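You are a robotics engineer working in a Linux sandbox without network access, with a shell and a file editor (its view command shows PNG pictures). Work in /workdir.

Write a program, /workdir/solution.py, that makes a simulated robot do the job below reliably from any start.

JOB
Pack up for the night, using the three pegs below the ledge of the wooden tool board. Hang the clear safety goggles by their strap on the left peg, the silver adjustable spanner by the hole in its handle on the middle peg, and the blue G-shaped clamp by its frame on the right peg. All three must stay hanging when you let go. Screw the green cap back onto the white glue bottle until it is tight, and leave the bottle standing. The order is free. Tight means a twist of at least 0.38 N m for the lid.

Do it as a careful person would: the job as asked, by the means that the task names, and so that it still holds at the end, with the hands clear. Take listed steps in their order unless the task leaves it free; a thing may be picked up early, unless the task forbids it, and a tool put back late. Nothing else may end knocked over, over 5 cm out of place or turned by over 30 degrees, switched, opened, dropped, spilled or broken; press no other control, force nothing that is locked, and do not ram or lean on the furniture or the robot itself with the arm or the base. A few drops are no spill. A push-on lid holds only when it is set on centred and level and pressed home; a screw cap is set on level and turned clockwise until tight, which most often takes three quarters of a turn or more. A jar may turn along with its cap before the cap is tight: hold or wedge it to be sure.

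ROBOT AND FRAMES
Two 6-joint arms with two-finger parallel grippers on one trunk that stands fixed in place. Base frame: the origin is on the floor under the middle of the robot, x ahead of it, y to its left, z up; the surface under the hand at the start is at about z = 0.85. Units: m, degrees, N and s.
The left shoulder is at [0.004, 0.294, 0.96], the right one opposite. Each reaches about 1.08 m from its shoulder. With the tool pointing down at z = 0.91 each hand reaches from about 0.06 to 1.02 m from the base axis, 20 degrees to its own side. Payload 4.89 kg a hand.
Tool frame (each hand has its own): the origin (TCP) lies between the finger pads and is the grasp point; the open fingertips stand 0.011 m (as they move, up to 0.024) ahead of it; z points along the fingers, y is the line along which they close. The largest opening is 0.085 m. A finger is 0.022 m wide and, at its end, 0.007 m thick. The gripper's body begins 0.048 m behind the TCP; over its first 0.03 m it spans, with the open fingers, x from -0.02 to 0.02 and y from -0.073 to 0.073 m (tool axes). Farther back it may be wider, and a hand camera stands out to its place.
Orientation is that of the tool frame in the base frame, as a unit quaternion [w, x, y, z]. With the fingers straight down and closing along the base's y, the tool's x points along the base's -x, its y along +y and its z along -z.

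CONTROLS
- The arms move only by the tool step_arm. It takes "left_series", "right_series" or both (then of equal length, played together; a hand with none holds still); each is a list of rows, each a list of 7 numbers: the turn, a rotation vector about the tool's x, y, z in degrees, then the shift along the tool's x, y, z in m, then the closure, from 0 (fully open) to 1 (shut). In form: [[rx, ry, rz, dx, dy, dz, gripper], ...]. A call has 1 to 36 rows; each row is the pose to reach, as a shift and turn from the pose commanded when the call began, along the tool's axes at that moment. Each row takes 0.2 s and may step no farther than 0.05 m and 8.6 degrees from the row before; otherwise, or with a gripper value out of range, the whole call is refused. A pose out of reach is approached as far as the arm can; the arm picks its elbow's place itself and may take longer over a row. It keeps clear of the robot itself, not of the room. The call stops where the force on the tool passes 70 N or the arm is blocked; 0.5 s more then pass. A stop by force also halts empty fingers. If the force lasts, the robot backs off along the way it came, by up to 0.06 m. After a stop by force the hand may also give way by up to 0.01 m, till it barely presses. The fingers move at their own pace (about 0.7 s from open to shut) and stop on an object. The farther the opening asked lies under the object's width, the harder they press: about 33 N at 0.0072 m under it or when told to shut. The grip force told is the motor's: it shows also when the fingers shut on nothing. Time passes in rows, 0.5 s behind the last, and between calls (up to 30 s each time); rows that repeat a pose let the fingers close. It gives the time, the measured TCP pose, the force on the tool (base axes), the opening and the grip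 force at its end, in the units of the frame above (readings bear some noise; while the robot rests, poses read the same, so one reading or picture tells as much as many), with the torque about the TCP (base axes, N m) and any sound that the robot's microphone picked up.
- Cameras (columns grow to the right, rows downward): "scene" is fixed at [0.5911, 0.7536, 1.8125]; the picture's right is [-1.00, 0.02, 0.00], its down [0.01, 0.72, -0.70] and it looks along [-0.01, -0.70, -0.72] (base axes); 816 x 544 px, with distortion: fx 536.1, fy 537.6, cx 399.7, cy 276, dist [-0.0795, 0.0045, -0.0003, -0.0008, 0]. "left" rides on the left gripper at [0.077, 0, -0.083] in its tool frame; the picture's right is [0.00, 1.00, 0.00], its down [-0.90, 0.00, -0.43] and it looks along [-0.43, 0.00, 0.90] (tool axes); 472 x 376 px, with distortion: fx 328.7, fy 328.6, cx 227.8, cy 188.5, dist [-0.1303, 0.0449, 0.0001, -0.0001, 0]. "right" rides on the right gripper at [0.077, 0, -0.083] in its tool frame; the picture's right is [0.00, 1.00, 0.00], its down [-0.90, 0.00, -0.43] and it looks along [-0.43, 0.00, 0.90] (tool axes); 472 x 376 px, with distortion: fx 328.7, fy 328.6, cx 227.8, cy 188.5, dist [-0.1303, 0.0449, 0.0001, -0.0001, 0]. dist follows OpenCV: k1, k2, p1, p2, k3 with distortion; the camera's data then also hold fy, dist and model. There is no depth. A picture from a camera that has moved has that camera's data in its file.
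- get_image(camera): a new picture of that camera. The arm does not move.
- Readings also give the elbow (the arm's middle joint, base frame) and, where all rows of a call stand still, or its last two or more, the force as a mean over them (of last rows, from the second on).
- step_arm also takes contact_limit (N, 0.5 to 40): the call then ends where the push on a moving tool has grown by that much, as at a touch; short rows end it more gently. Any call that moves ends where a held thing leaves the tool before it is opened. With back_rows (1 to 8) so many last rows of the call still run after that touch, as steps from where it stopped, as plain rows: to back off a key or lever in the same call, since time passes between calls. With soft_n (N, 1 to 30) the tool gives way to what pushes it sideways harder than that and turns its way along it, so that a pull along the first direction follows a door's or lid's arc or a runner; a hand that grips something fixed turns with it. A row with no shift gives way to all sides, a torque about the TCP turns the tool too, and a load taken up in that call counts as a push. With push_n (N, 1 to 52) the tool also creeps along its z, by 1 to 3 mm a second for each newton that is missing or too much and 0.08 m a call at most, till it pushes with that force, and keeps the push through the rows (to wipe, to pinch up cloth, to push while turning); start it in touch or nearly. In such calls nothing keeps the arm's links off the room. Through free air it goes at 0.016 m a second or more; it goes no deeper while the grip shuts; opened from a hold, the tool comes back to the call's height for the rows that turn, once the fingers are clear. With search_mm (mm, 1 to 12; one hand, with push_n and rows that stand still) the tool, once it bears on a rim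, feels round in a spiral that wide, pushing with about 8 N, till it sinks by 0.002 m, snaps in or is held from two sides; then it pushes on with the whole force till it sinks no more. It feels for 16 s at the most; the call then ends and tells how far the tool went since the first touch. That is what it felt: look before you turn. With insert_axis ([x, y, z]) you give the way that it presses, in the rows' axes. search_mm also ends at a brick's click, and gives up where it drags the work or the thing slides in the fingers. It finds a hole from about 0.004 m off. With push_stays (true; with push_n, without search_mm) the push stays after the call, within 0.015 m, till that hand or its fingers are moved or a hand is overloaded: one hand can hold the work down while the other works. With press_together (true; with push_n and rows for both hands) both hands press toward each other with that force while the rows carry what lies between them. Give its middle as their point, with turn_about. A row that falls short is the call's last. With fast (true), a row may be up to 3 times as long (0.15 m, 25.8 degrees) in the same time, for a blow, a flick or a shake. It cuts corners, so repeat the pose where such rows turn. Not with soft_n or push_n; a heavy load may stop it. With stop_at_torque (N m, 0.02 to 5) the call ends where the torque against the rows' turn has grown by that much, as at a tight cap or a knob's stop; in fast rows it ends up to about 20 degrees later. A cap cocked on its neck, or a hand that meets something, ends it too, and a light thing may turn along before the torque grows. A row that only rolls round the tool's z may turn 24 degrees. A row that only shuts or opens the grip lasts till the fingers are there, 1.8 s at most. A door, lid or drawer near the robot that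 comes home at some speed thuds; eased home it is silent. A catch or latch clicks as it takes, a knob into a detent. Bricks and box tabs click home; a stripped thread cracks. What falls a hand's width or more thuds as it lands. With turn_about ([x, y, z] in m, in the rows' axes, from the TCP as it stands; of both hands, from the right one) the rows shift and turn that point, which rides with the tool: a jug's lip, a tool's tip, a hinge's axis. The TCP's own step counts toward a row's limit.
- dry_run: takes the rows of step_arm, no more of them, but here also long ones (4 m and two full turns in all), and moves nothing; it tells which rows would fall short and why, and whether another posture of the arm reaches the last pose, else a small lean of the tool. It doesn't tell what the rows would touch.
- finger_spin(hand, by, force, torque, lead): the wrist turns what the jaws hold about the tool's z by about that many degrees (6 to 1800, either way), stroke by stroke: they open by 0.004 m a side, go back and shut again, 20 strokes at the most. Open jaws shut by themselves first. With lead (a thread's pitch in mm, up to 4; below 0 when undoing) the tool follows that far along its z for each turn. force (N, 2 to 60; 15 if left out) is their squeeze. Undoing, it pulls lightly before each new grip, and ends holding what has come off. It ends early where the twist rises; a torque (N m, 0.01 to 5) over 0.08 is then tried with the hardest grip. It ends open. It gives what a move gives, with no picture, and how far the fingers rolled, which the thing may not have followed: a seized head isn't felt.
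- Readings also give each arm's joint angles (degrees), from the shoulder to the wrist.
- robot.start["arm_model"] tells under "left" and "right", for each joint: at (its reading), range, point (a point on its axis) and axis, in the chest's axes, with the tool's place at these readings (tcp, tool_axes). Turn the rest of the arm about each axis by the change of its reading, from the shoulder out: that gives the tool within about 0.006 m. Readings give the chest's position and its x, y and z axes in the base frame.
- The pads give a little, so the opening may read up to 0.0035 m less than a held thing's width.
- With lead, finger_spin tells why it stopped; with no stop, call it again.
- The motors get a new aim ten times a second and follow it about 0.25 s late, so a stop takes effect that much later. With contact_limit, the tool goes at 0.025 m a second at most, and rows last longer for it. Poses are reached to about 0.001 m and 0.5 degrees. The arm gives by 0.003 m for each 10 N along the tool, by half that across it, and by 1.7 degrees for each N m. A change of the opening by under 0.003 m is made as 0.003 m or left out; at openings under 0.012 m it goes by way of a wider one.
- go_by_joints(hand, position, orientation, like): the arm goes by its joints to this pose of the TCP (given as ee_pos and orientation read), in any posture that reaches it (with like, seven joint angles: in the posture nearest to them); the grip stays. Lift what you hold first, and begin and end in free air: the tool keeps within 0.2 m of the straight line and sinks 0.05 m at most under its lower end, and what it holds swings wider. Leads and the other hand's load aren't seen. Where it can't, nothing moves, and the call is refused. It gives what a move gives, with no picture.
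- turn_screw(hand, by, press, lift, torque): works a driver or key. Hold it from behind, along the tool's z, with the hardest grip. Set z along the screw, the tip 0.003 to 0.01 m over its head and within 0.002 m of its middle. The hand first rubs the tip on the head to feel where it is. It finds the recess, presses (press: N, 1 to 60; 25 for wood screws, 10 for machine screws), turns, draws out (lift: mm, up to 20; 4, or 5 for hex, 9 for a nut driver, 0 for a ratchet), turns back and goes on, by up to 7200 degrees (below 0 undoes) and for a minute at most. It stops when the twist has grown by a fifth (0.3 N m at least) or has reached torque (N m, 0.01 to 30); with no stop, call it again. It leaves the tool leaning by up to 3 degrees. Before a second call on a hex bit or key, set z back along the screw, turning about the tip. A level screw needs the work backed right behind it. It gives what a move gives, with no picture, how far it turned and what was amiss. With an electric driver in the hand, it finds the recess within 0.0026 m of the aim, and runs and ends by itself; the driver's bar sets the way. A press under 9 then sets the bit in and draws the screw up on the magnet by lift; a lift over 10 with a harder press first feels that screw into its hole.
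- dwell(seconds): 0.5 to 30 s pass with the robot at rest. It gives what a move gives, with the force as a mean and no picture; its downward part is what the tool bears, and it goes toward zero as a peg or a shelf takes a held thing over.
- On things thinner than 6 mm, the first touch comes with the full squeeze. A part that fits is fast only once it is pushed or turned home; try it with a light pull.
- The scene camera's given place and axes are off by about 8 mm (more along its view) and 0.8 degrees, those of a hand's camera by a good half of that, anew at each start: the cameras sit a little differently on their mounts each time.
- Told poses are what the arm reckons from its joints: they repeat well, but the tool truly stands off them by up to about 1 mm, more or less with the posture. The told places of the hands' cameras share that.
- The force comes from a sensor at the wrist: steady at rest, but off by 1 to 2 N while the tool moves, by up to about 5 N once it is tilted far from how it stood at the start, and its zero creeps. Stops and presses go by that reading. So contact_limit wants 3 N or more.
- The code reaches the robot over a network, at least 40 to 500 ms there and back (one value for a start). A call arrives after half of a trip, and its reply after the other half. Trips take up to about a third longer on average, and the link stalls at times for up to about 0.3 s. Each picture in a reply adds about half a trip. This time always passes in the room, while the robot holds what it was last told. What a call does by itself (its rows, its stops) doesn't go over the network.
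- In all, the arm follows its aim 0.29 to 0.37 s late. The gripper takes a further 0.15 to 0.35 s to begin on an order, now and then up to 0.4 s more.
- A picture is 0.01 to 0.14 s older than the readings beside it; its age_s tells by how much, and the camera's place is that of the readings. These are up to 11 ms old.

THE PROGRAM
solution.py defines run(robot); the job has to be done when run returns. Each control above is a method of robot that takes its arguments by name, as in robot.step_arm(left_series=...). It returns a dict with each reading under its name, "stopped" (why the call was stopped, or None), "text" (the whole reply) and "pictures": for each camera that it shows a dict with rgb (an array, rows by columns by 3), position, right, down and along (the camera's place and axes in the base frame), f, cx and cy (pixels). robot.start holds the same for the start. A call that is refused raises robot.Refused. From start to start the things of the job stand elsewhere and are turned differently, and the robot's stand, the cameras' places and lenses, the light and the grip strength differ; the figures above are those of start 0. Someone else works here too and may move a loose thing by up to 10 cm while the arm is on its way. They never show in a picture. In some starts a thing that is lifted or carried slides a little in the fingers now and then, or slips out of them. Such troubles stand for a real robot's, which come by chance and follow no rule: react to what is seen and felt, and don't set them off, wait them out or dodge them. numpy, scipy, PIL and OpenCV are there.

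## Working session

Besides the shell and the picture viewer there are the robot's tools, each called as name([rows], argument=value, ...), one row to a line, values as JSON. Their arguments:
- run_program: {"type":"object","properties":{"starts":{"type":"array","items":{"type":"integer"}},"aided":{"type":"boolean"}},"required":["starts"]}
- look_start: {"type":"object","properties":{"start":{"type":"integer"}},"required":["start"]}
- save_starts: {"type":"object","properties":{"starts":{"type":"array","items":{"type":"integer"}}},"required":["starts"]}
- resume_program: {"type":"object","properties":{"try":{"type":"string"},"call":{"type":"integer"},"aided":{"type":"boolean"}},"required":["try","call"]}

Start 0 reads:
time_s: 0.0
left_ee_pos: [0.3613, 0.1407, 1.299]
left_orientation: [0.0, 0.001, 1.0, 0.0]
left_ft_force: [0.0, 0.0, 0.0]
left_moment: [0.0, 0.0, 0.0]
left_finger_gap: 0.0853
left_grip_force: 0.1
left_joint angles: [23.8, -9.3, 0.0, 74.9, 65.7, 90.0, 23.7]
left_elbow: [-0.006, 0.441, 1.3792]
right_ee_pos: [0.3573, -0.1511, 1.2989]
right_orientation: [0.0, 0.0, 1.0, 0.0]
right_ft_force: [0.0, 0.0, 0.0]
right_moment: [0.0, 0.0, 0.0]
right_finger_gap: 0.0853
right_grip_force: 0.1
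right_joint angles: [22.6, -10.7, 0.0, 76.0, 65.4, 90.0, 22.6]
right_elbow: [-0.0148, -0.4443, 1.3779]
chest position: [0.0, -0.0001, 0.96]
chest axes: [[1.0, -0.0002, 0.0], [0.0002, 1.0, 0.0], [0.0, 0.0, 1.0]]
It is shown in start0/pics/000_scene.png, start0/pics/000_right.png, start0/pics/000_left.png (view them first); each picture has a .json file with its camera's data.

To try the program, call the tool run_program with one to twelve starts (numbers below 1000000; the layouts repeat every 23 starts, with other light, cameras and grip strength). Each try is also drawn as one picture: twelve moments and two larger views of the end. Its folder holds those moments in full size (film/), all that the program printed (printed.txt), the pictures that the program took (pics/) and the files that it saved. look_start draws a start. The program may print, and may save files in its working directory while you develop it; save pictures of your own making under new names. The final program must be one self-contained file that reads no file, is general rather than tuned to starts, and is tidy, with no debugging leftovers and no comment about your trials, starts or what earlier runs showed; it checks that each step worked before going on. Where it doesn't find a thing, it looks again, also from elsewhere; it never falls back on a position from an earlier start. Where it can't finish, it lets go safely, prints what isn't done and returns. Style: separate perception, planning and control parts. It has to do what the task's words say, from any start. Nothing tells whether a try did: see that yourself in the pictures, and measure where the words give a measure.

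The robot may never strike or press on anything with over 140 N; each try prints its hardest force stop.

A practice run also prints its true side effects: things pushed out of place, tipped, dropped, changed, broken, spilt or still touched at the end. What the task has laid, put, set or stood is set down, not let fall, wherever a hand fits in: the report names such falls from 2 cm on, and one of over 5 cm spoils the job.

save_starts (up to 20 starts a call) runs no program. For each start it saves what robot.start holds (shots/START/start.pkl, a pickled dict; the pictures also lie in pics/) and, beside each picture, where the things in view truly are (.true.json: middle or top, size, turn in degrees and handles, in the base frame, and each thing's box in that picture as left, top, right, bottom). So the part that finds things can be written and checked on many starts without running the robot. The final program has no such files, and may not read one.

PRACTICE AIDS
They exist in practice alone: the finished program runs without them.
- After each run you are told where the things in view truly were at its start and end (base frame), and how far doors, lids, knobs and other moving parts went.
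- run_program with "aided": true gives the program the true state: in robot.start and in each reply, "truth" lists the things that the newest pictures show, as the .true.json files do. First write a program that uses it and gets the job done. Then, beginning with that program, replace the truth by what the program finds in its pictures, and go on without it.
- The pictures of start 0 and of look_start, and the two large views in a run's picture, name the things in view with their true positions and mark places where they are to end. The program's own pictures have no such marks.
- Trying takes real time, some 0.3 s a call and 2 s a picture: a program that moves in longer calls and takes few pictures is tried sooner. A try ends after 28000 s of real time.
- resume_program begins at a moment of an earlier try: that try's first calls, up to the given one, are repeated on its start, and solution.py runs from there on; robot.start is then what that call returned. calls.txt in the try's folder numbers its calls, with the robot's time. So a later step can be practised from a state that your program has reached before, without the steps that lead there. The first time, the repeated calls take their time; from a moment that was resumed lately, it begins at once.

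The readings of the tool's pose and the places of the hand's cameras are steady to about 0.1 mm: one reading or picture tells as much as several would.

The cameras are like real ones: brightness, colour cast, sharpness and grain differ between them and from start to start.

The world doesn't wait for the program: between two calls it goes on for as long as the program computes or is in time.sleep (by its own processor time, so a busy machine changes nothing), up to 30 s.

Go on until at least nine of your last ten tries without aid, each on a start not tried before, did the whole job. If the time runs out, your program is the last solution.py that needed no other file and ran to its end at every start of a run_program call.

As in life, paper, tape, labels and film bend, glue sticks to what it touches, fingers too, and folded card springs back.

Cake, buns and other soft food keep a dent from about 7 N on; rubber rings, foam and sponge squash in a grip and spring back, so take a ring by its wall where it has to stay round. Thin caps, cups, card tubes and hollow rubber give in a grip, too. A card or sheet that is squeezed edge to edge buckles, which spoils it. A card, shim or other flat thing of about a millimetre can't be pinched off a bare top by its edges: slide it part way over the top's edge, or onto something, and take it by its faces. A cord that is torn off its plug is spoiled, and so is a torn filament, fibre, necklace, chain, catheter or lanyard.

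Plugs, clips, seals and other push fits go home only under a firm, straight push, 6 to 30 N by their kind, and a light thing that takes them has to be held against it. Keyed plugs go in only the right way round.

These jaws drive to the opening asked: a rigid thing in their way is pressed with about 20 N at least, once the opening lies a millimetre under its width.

```bash
cd /workdir; ls -laR . | head -50; cat start0/pics/*.json; nproc; free -g; python3 -V; pip list 2>/dev/null
```

```text
.:
total 16
drwxr-xr-x  4 agent agent 4096 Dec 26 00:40 .
drwxr-xr-x 22 root  root  4096 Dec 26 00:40 ..
drwxr-xr-x  2 agent agent 4096 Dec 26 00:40 pics
drwxr-xr-x  3 agent agent 4096 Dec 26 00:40 start0

./pics:
total 8
drwxr-xr-x 2 agent agent 4096 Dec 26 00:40 .
drwxr-xr-x 4 agent agent 4096 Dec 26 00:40 ..

./start0:
total 12
drwxr-xr-x 3 agent agent 4096 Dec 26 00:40 .
drwxr-xr-x 4 agent agent 4096 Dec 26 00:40 ..
drwxr-xr-x 2 agent agent 4096 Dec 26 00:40 pics

./start0/pics:
total 1096
drwxr-xr-x 2 agent agent   4096 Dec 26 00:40 .
drwxr-xr-x 3 agent agent   4096 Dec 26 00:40 ..
-rw-r--r-- 1 agent agent    276 Jan  1  1970 000_left.json
-rw-r--r-- 1 agent agent 228070 Jan  1  1970 000_left.png
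-rw-r--r-- 1 agent agent    272 Jan  1  1970 000_right.json
-rw-r--r-- 1 agent agent 248234 Jan  1  1970 000_right.png
-rw-r--r-- 1 agent agent    277 Jan  1  1970 000_scene.json
-rw-r--r-- 1 agent agent 620774 Jan  1  1970 000_scene.png
{"position": [0.2844, 0.1401, 1.3813], "right": [0.0023, 1.0, -0.0005], "down": [0.9032, -0.0018, 0.4293], "along": [0.4293, -0.0015, -0.9032], "f": 328.7, "cx": 227.8, "cy": 188.5, "fy": 328.6, "dist": [-0.1303, 0.0449, 0.0001, -0.0001, 0], "model": "radial", "age_s": 0.033}{"position": [0.2791, -0.1511, 1.3822], "right": [0.0007, 1.0, 0.0007], "down": [0.903, -0.001, 0.4297], "along": [0.4297, 0.0002, -0.903], "f": 328.7, "cx": 227.8, "cy": 188.5, "fy": 328.6, "dist": [-0.1303, 0.0449, 0.0001, -0.0001, 0], "model": "radial", "age_s": 0.043}{"position": [0.5911, 0.7536, 1.8125], "right": [-0.9998, 0.0192, 0.0], "down": [0.0138, 0.7178, -0.6961], "along": [-0.0134, -0.696, -0.7179], "f": 536.1, "cx": 399.7, "cy": 276.0, "fy": 537.6, "dist": [-0.0795, 0.0045, -0.0003, -0.0008, 0], "model": "radial", "age_s": 0.021}2
               total        used        free      shared  buff/cache   available
Mem:               3           0           3           0           0           3
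Swap:              0           0           0
Python 3.13.15
```

View /workdir/start0/pics/000_scene.png

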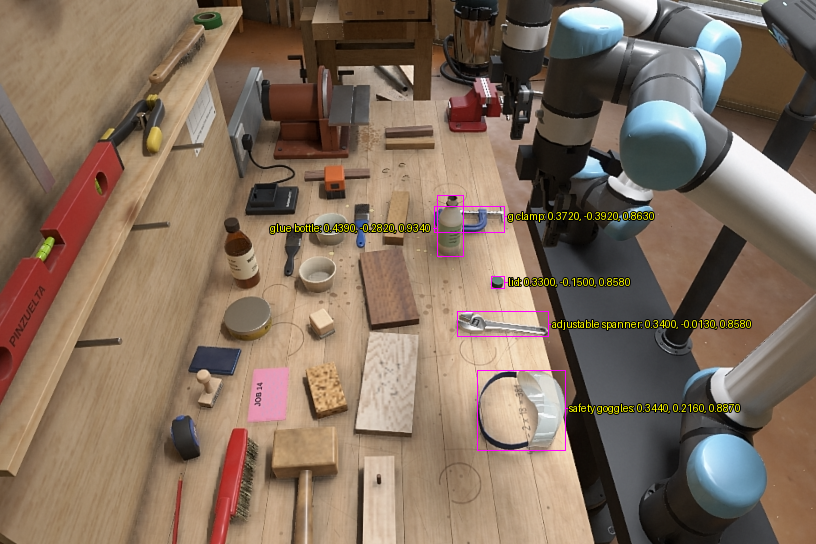

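View /workdir/start0/pics/000_right.png

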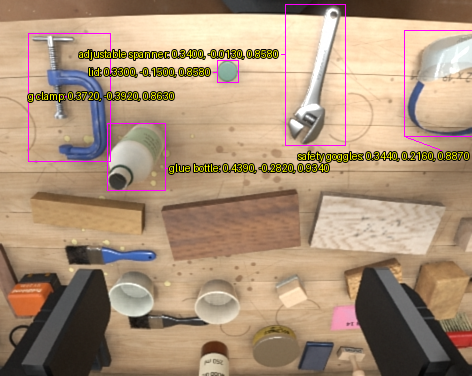

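View /workdir/start0/pics/000_left.png

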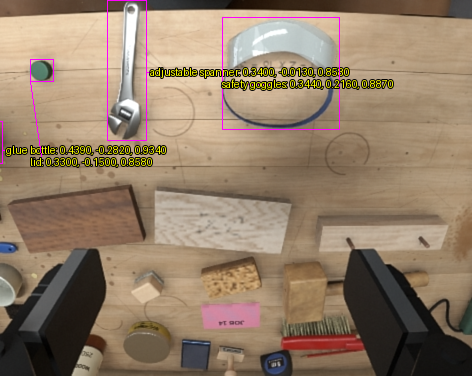

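save_starts(starts=[0,1,2,3,4,5,6,7,8,9,10,11,12,13,14,15,16,17,18,19])

```text
shots/0: start.pkl, pics/000_scene.true.json, pics/000_right.true.json, pics/000_left.true.json
shots/1: start.pkl, pics/000_scene.true.json, pics/000_right.true.json, pics/000_left.true.json
shots/2: start.pkl, pics/000_scene.true.json, pics/000_right.true.json, pics/000_left.true.json
shots/3: start.pkl, pics/000_scene.true.json, pics/000_right.true.json, pics/000_left.true.json
shots/4: start.pkl, pics/000_scene.true.json, pics/000_right.true.json, pics/000_left.true.json
shots/5: start.pkl, pics/000_scene.true.json, pics/000_right.true.json, pics/000_left.true.json
shots/6: start.pkl, pics/000_scene.true.json, pics/000_right.true.json, pics/000_left.true.json
shots/7: start.pkl, pics/000_scene.true.json, pics/000_right.true.json, pics/000_left.true.json
shots/8: start.pkl, pics/000_scene.true.json, pics/000_right.true.json, pics/000_left.true.json
shots/9: start.pkl, pics/000_scene.true.json, pics/000_right.true.json, pics/000_left.true.json
shots/10: start.pkl, pics/000_scene.true.json, pics/000_right.true.json, pics/000_left.true.json
shots/11: start.pkl, pics/000_scene.true.json, pics/000_right.true.json, pics/000_left.true.json
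shots/12: start.pkl, pics/000_scene.true.json, pics/000_right.true.json, pics/000_left.true.json
shots/13: start.pkl, pics/000_scene.true.json, pics/000_right.true.json, pics/000_left.true.json
shots/14: start.pkl, pics/000_scene.true.json, pics/000_right.true.json, pics/000_left.true.json
shots/15: start.pkl, pics/000_scene.true.json, pics/000_right.true.json, pics/000_left.true.json
shots/16: start.pkl, pics/000_scene.true.json, pics/000_right.true.json, pics/000_left.true.json
shots/17: start.pkl, pics/000_scene.true.json, pics/000_right.true.json, pics/000_left.true.json
shots/18: start.pkl, pics/000_scene.true.json, pics/000_right.true.json, pics/000_left.true.json
shots/19: start.pkl, pics/000_scene.true.json, pics/000_right.true.json, pics/000_left.true.json
```

look_start(start=1)

```text
time_s: 0.0
left_ee_pos: [0.3565, 0.1539, 1.2986]
left_orientation: [-0.001, 0.0, 1.0, 0.0]
left_ft_force: [0.0, 0.0, 0.0]
left_moment: [0.0, 0.0, 0.0]
left_finger_gap: 0.0851
left_grip_force: 0.1
left_joint angles: [22.2, -11.0, 0.0, 76.3, 65.3, 90.0, 22.2]
left_elbow: [-0.018, 0.444, 1.377]
right_ee_pos: [0.3391, -0.1882, 1.2989]
right_orientation: [0.0, 0.0, 1.0, 0.0]
right_ft_force: [0.0, 0.0, 0.0]
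right_moment: [0.0, 0.0, 0.0]
right_finger_gap: 0.0851
right_grip_force: 0.1
right_joint angles: [18.0, -15.7, 0.0, 79.7, 64.0, 90.0, 18.0]
right_elbow: [-0.052, -0.4489, 1.3688]
chest position: [-0.0, -0.0001, 0.9599]
chest axes: [[1.0, -0.0002, 0.0], [0.0002, 1.0, 0.0], [0.0, 0.0, 1.0]]
pictures: runs/002_start1/pics/000_scene.png, runs/002_start1/pics/000_right.png, runs/002_start1/pics/000_left.png
```

save_starts(starts=[20,21,22,23,24,25,26,27,28,29,30,31,32,33,34,35,36,37,38,39])

```text
shots/20: start.pkl, pics/000_scene.true.json, pics/000_right.true.json, pics/000_left.true.json
shots/21: start.pkl, pics/000_scene.true.json, pics/000_right.true.json, pics/000_left.true.json
shots/22: start.pkl, pics/000_scene.true.json, pics/000_right.true.json, pics/000_left.true.json
shots/23: start.pkl, pics/000_scene.true.json, pics/000_right.true.json, pics/000_left.true.json
shots/24: start.pkl, pics/000_scene.true.json, pics/000_right.true.json, pics/000_left.true.json
shots/25: start.pkl, pics/000_scene.true.json, pics/000_right.true.json, pics/000_left.true.json
shots/26: start.pkl, pics/000_scene.true.json, pics/000_right.true.json, pics/000_left.true.json
shots/27: start.pkl, pics/000_scene.true.json, pics/000_right.true.json, pics/000_left.true.json
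shots/28: start.pkl, pics/000_scene.true.json, pics/000_right.true.json, pics/000_left.true.json
shots/29: start.pkl, pics/000_scene.true.json, pics/000_right.true.json, pics/000_left.true.json
shots/30: start.pkl, pics/000_scene.true.json, pics/000_right.true.json, pics/000_left.true.json
shots/31: start.pkl, pics/000_scene.true.json, pics/000_right.true.json, pics/000_left.true.json
shots/32: start.pkl, pics/000_scene.true.json, pics/000_right.true.json, pics/000_left.true.json
shots/33: start.pkl, pics/000_scene.true.json, pics/000_right.true.json, pics/000_left.true.json
shots/34: start.pkl, pics/000_scene.true.json, pics/000_right.true.json, pics/000_left.true.json
shots/35: start.pkl, pics/000_scene.true.json, pics/000_right.true.json, pics/000_left.true.json
shots/36: start.pkl, pics/000_scene.true.json, pics/000_right.true.json, pics/000_left.true.json
shots/37: start.pkl, pics/000_scene.true.json, pics/000_right.true.json, pics/000_left.true.json
shots/38: start.pkl, pics/000_scene.true.json, pics/000_right.true.json, pics/000_left.true.json
shots/39: start.pkl, pics/000_scene.true.json, pics/000_right.true.json, pics/000_left.true.json
```

```bash
cd /workdir; for c in scene left right; do cat shots/0/pics/000_$c.true.json; echo; done; python3 -c "
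import pickle
s=pickle.load(open('shots/0/start.pkl','rb'))
for k,v in s.items():
    if k=='pictures':
        for c,p in v.items(): print(c,{a:(b if a!='rgb' else b.shape) for a,b in p.items()})
    else: print(k,v)
"; python3 -c "
import numpy, scipy, cv2, PIL; print(numpy.__version__, scipy.__version__, cv2.__version__, PIL.__version__)"; python3 -c "import torch" ; python3 -c "import sklearn"; python3 -c "import matplotlib"; which gcc g++ cc
```

```text
{"time_s": 0.0, "things": [{"name": "g clamp", "centre": [0.372, -0.392, 0.863], "size": [0.194, 0.099, 0.027], "yaw": -3.0, "tilt": 0, "foot_top_z": [0.85, 0.877], "handles": [[0.399, -0.355, 0.86]], "box": [434, 206, 504, 232]}, {"name": "right peg", "top": [1.01, -0.2, 1.229], "size": [0.01, 0.076], "yaw": -90.0}, {"name": "adjustable spanner", "centre": [0.34, -0.013, 0.858], "size": [0.208, 0.056, 0.015], "yaw": -9.0, "tilt": 0, "foot_top_z": [0.85, 0.866], "handles": [[0.303, -0.006, 0.855]], "box": [457, 311, 548, 336]}, {"name": "middle peg", "top": [1.01, 0.05, 1.229], "size": [0.01, 0.076], "yaw": -90.0}, {"name": "safety goggles", "centre": [0.344, 0.216, 0.887], "size": [0.164, 0.159, 0.076], "yaw": -92.0, "tilt": 1, "foot_top_z": [0.849, 0.926], "box": [477, 370, 565, 450]}, {"name": "left peg", "top": [1.01, 0.3, 1.229], "size": [0.01, 0.076], "yaw": -90.0}, {"name": "glue bottle", "centre": [0.439, -0.282, 0.934], "size": [0.06, 0.06, 0.168], "yaw": -25.0, "tilt": 0, "foot_top_z": [0.85, 1.018], "box": [437, 195, 463, 256]}, {"name": "lid", "centre": [0.33, -0.15, 0.858], "size": [0.03, 0.03, 0.016], "yaw": -90.0, "tilt": 0, "foot_top_z": [0.85, 0.866], "box": [491, 276, 504, 288]}]}
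{"time_s": 0.0, "things": [{"name": "g clamp", "centre": [0.372, -0.392, 0.863], "size": [0.194, 0.099, 0.027], "yaw": -3.0, "tilt": 0, "foot_top_z": [0.85, 0.877], "handles": [[0.399, -0.355, 0.86]]}, {"name": "right peg", "top": [1.01, -0.2, 1.229], "size": [0.01, 0.076], "yaw": -90.0}, {"name": "adjustable spanner", "centre": [0.34, -0.013, 0.858], "size": [0.208, 0.056, 0.015], "yaw": -9.0, "tilt": 0, "foot_top_z": [0.85, 0.866], "handles": [[0.303, -0.006, 0.855]], "box": [107, 0, 146, 140]}, {"name": "middle peg", "top": [1.01, 0.05, 1.229], "size": [0.01, 0.076], "yaw": -90.0}, {"name": "safety goggles", "centre": [0.344, 0.216, 0.887], "size": [0.164, 0.159, 0.076], "yaw": -92.0, "tilt": 1, "foot_top_z": [0.849, 0.926], "box": [222, 17, 339, 129]}, {"name": "left peg", "top": [1.01, 0.3, 1.229], "size": [0.01, 0.076], "yaw": -90.0}, {"name": "glue bottle", "centre": [0.439, -0.282, 0.934], "size": [0.06, 0.06, 0.168], "yaw": -25.0, "tilt": 0, "foot_top_z": [0.85, 1.018], "box": [-23, 121, 2, 163]}, {"name": "lid", "centre": [0.33, -0.15, 0.858], "size": [0.03, 0.03, 0.016], "yaw": -90.0, "tilt": 0, "foot_top_z": [0.85, 0.866], "box": [30, 59, 53, 81]}]}
{"time_s": 0.0, "things": [{"name": "g clamp", "centre": [0.372, -0.392, 0.863], "size": [0.194, 0.099, 0.027], "yaw": -3.0, "tilt": 0, "foot_top_z": [0.85, 0.877], "handles": [[0.399, -0.355, 0.86]], "box": [28, 33, 110, 161]}, {"name": "right peg", "top": [1.01, -0.2, 1.229], "size": [0.01, 0.076], "yaw": -90.0}, {"name": "adjustable spanner", "centre": [0.34, -0.013, 0.858], "size": [0.208, 0.056, 0.015], "yaw": -9.0, "tilt": 0, "foot_top_z": [0.85, 0.866], "handles": [[0.303, -0.006, 0.855]], "box": [285, 4, 345, 145]}, {"name": "middle peg", "top": [1.01, 0.05, 1.229], "size": [0.01, 0.076], "yaw": -90.0}, {"name":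 "safety goggles", "centre": [0.344, 0.216, 0.887], "size": [0.164, 0.159, 0.076], "yaw": -92.0, "tilt": 1, "foot_top_z": [0.849, 0.926], "box": [404, 30, 478, 136]}, {"name": "left peg", "top": [1.01, 0.3, 1.229], "size": [0.01, 0.076], "yaw": -90.0}, {"name": "glue bottle", "centre": [0.439, -0.282, 0.934], "size": [0.06, 0.06, 0.168], "yaw": -25.0, "tilt": 0, "foot_top_z": [0.85, 1.018], "box": [107, 123, 165, 190]}, {"name": "lid", "centre": [0.33, -0.15, 0.858], "size": [0.03, 0.03, 0.016], "yaw": -90.0, "tilt": 0, "foot_top_z": [0.85, 0.866], "box": [217, 60, 238, 82]}]}
stopped None
text time_s: 0.0
left_ee_pos: [0.3613, 0.1407, 1.299]
left_orientation: [0.0, 0.001, 1.0, 0.0]
left_ft_force: [0.0, 0.0, 0.0]
left_moment: [0.0, 0.0, 0.0]
left_finger_gap: 0.0853
left_grip_force: 0.1
left_joint angles: [23.8, -9.3, 0.0, 74.9, 65.7, 90.0, 23.7]
left_elbow: [-0.006, 0.441, 1.3792]
right_ee_pos: [0.3573, -0.1511, 1.2989]
right_orientation: [0.0, 0.0, 1.0, 0.0]
right_ft_force: [0.0, 0.0, 0.0]
right_moment: [0.0, 0.0, 0.0]
right_finger_gap: 0.0853
right_grip_force: 0.1
right_joint angles: [22.6, -10.7, 0.0, 76.0, 65.4, 90.0, 22.6]
right_elbow: [-0.0148, -0.4443, 1.3779]
chest position: [0.0, -0.0001, 0.96]
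chest axes: [[1.0, -0.0002, 0.0], [0.0002, 1.0, 0.0], [0.0, 0.0, 1.0]]
time_s 0.0
left_ee_pos [0.3613, 0.1407, 1.299]
left_orientation [0.0, 0.001, 1.0, 0.0]
left_ft_force [0.0, 0.0, 0.0]
left_moment [0.0, 0.0, 0.0]
left_finger_gap 0.0853
left_grip_force 0.1
left_joint angles [23.8, -9.3, 0.0, 74.9, 65.7, 90.0, 23.7]
left_elbow [-0.006, 0.441, 1.3792]
right_ee_pos [0.3573, -0.1511, 1.2989]
right_orientation [0.0, 0.0, 1.0, 0.0]
right_ft_force [0.0, 0.0, 0.0]
right_moment [0.0, 0.0, 0.0]
right_finger_gap 0.0853
right_grip_force 0.1
right_joint angles [22.6, -10.7, 0.0, 76.0, 65.4, 90.0, 22.6]
right_elbow [-0.0148, -0.4443, 1.3779]
chest position [0.0, -0.0001, 0.96]
chest axes [[1.0, -0.0002, 0.0], [0.0002, 1.0, 0.0], [0.0, 0.0, 1.0]]
scene {'position': array([0.5911, 0.7536, 1.8125]), 'right': array([-0.9998,  0.0192,  0.    ]), 'down': array([ 0.0138,  0.7178, -0.6961]), 'along': array([-0.0134, -0.696 , -0.7179]), 'f': 536.1, 'cx': 399.7, 'cy': 276.0, 'fy': 537.6, 'dist': array([-0.0795,  0.0045, -0.0003, -0.0008,  0.    ]), 'model': 'radial', 'age_s': 0.021, 'rgb': (544, 816, 3)}
right {'position': array([ 0.2791, -0.1511,  1.3822]), 'right': array([7.e-04, 1.e+00, 7.e-04]), 'down': array([ 0.903 , -0.001 ,  0.4297]), 'along': array([ 4.297e-01,  2.000e-04, -9.030e-01]), 'f': 328.7, 'cx': 227.8, 'cy': 188.5, 'fy': 328.6, 'dist': array([-1.303e-01,  4.490e-02,  1.000e-04, -1.000e-04,  0.000e+00]), 'model': 'radial', 'age_s': 0.043, 'rgb': (376, 472, 3)}
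left {'position': array([0.2844, 0.1401, 1.3813]), 'right': array([ 2.3e-03,  1.0e+00, -5.0e-04]), 'down': array([ 0.9032, -0.0018,  0.4293]), 'along': array([ 0.4293, -0.0015, -0.9032]), 'f': 328.7, 'cx': 227.8, 'cy': 188.5, 'fy': 328.6, 'dist': array([-1.303e-01,  4.490e-02,  1.000e-04, -1.000e-04,  0.000e+00]), 'model': 'radial', 'age_s': 0.033, 'rgb': (376, 472, 3)}
arm_model {'left': {'at': [23.8, -9.29, 0.0, 74.94, 65.67, 89.96, 23.72], 'range': [[-170.0, 170.0], [-95.0, 112.0], [0.0, 0.0], [2.0, 164.0], [-66.0, 273.0], [-170.0, 170.0], [-175.0, 175.0]], 'point': [[0.06, 0.42, 0.0], [0.0043, 0.2937, 0.0], [0.0043, 0.2937, 0.0], [-0.0056, 0.4413, 0.4194], [0.3212, 0.2972, 0.5811], [0.2699, 0.181, 0.5811], [0.3614, 0.1405, 0.4811]], 'axis': [[0.0, 0.0, -1.0], [0.4035, 0.915, 0.0], [0.0, 0.0, 0.0], [0.4035, 0.915, 0.0], [-0.4035, -0.915, 0.0], [0.915, -0.4035, 0.0003], [0.0, 0.0007, 1.0]], 'slides': [False, False, False, False, False, False, False], 'tcp': [0.3614, 0.1404, 0.339], 'tool_axes': [[-1.0, 0.0014, 0.0], [0.0014, 1.0, -0.0007], [0.0, -0.0007, -1.0]]}, 'right': {'at': [22.6, -10.66, 0.0, 76.05, 65.41, 90.0, 22.62], 'range': [[-170.0, 170.0], [-95.0, 112.0], [0.0, 0.0], [2.0, 164.0], [-66.0, 273.0], [-170.0, 170.0], [-175.0, 175.0]], 'point': [[0.06, -0.42, 0.0], [0.007, -0.2926, 0.0], [0.007, -0.2926, 0.0], [-0.0153, -0.4438, 0.4177], [0.3137, -0.3068, 0.581], [0.2649, -0.1896, 0.581], [0.3573, -0.1511, 0.481]], 'axis': [[0.0, 0.0, 1.0], [-0.3843, 0.9232, 0.0], [0.0, 0.0, 0.0], [-0.3843, 0.9232, 0.0], [0.3843, -0.9232, 0.0], [-0.9232, -0.3843, -0.0005], [0.0004, 0.0003, -1.0]], 'slides': [False, False, False, False, False, False, False], 'tcp': [0.3573, -0.1511, 0.339], 'tool_axes': [[-1.0, 0.0002, -0.0004], [0.0002, 1.0, 0.0003], [0.0004, 0.0003, -1.0]]}}
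2.3.5 1.16.1 4.12.0 12.3.0Traceback (most recent call last):
  File "<string>", line 1, in <module>
    import torch
ModuleNotFoundError: No module named 'torch'
Traceback (most recent call last):
  File "<string>", line 1, in <module>
    import sklearn
ModuleNotFoundError: No module named 'sklearn'
Traceback (most recent call last):
  File "<string>", line 1, in <module>
    import matplotlib
ModuleNotFoundError: No module named 'matplotlib'
which: no gcc in (/usr/local/sbin:/usr/local/bin:/usr/sbin:/usr/bin:/sbin:/bin)
which: no g++ in (/usr/local/sbin:/usr/local/bin:/usr/sbin:/usr/bin:/sbin:/bin)
which: no cc in (/usr/local/sbin:/usr/local/bin:/usr/sbin:/usr/bin:/sbin:/bin)
```

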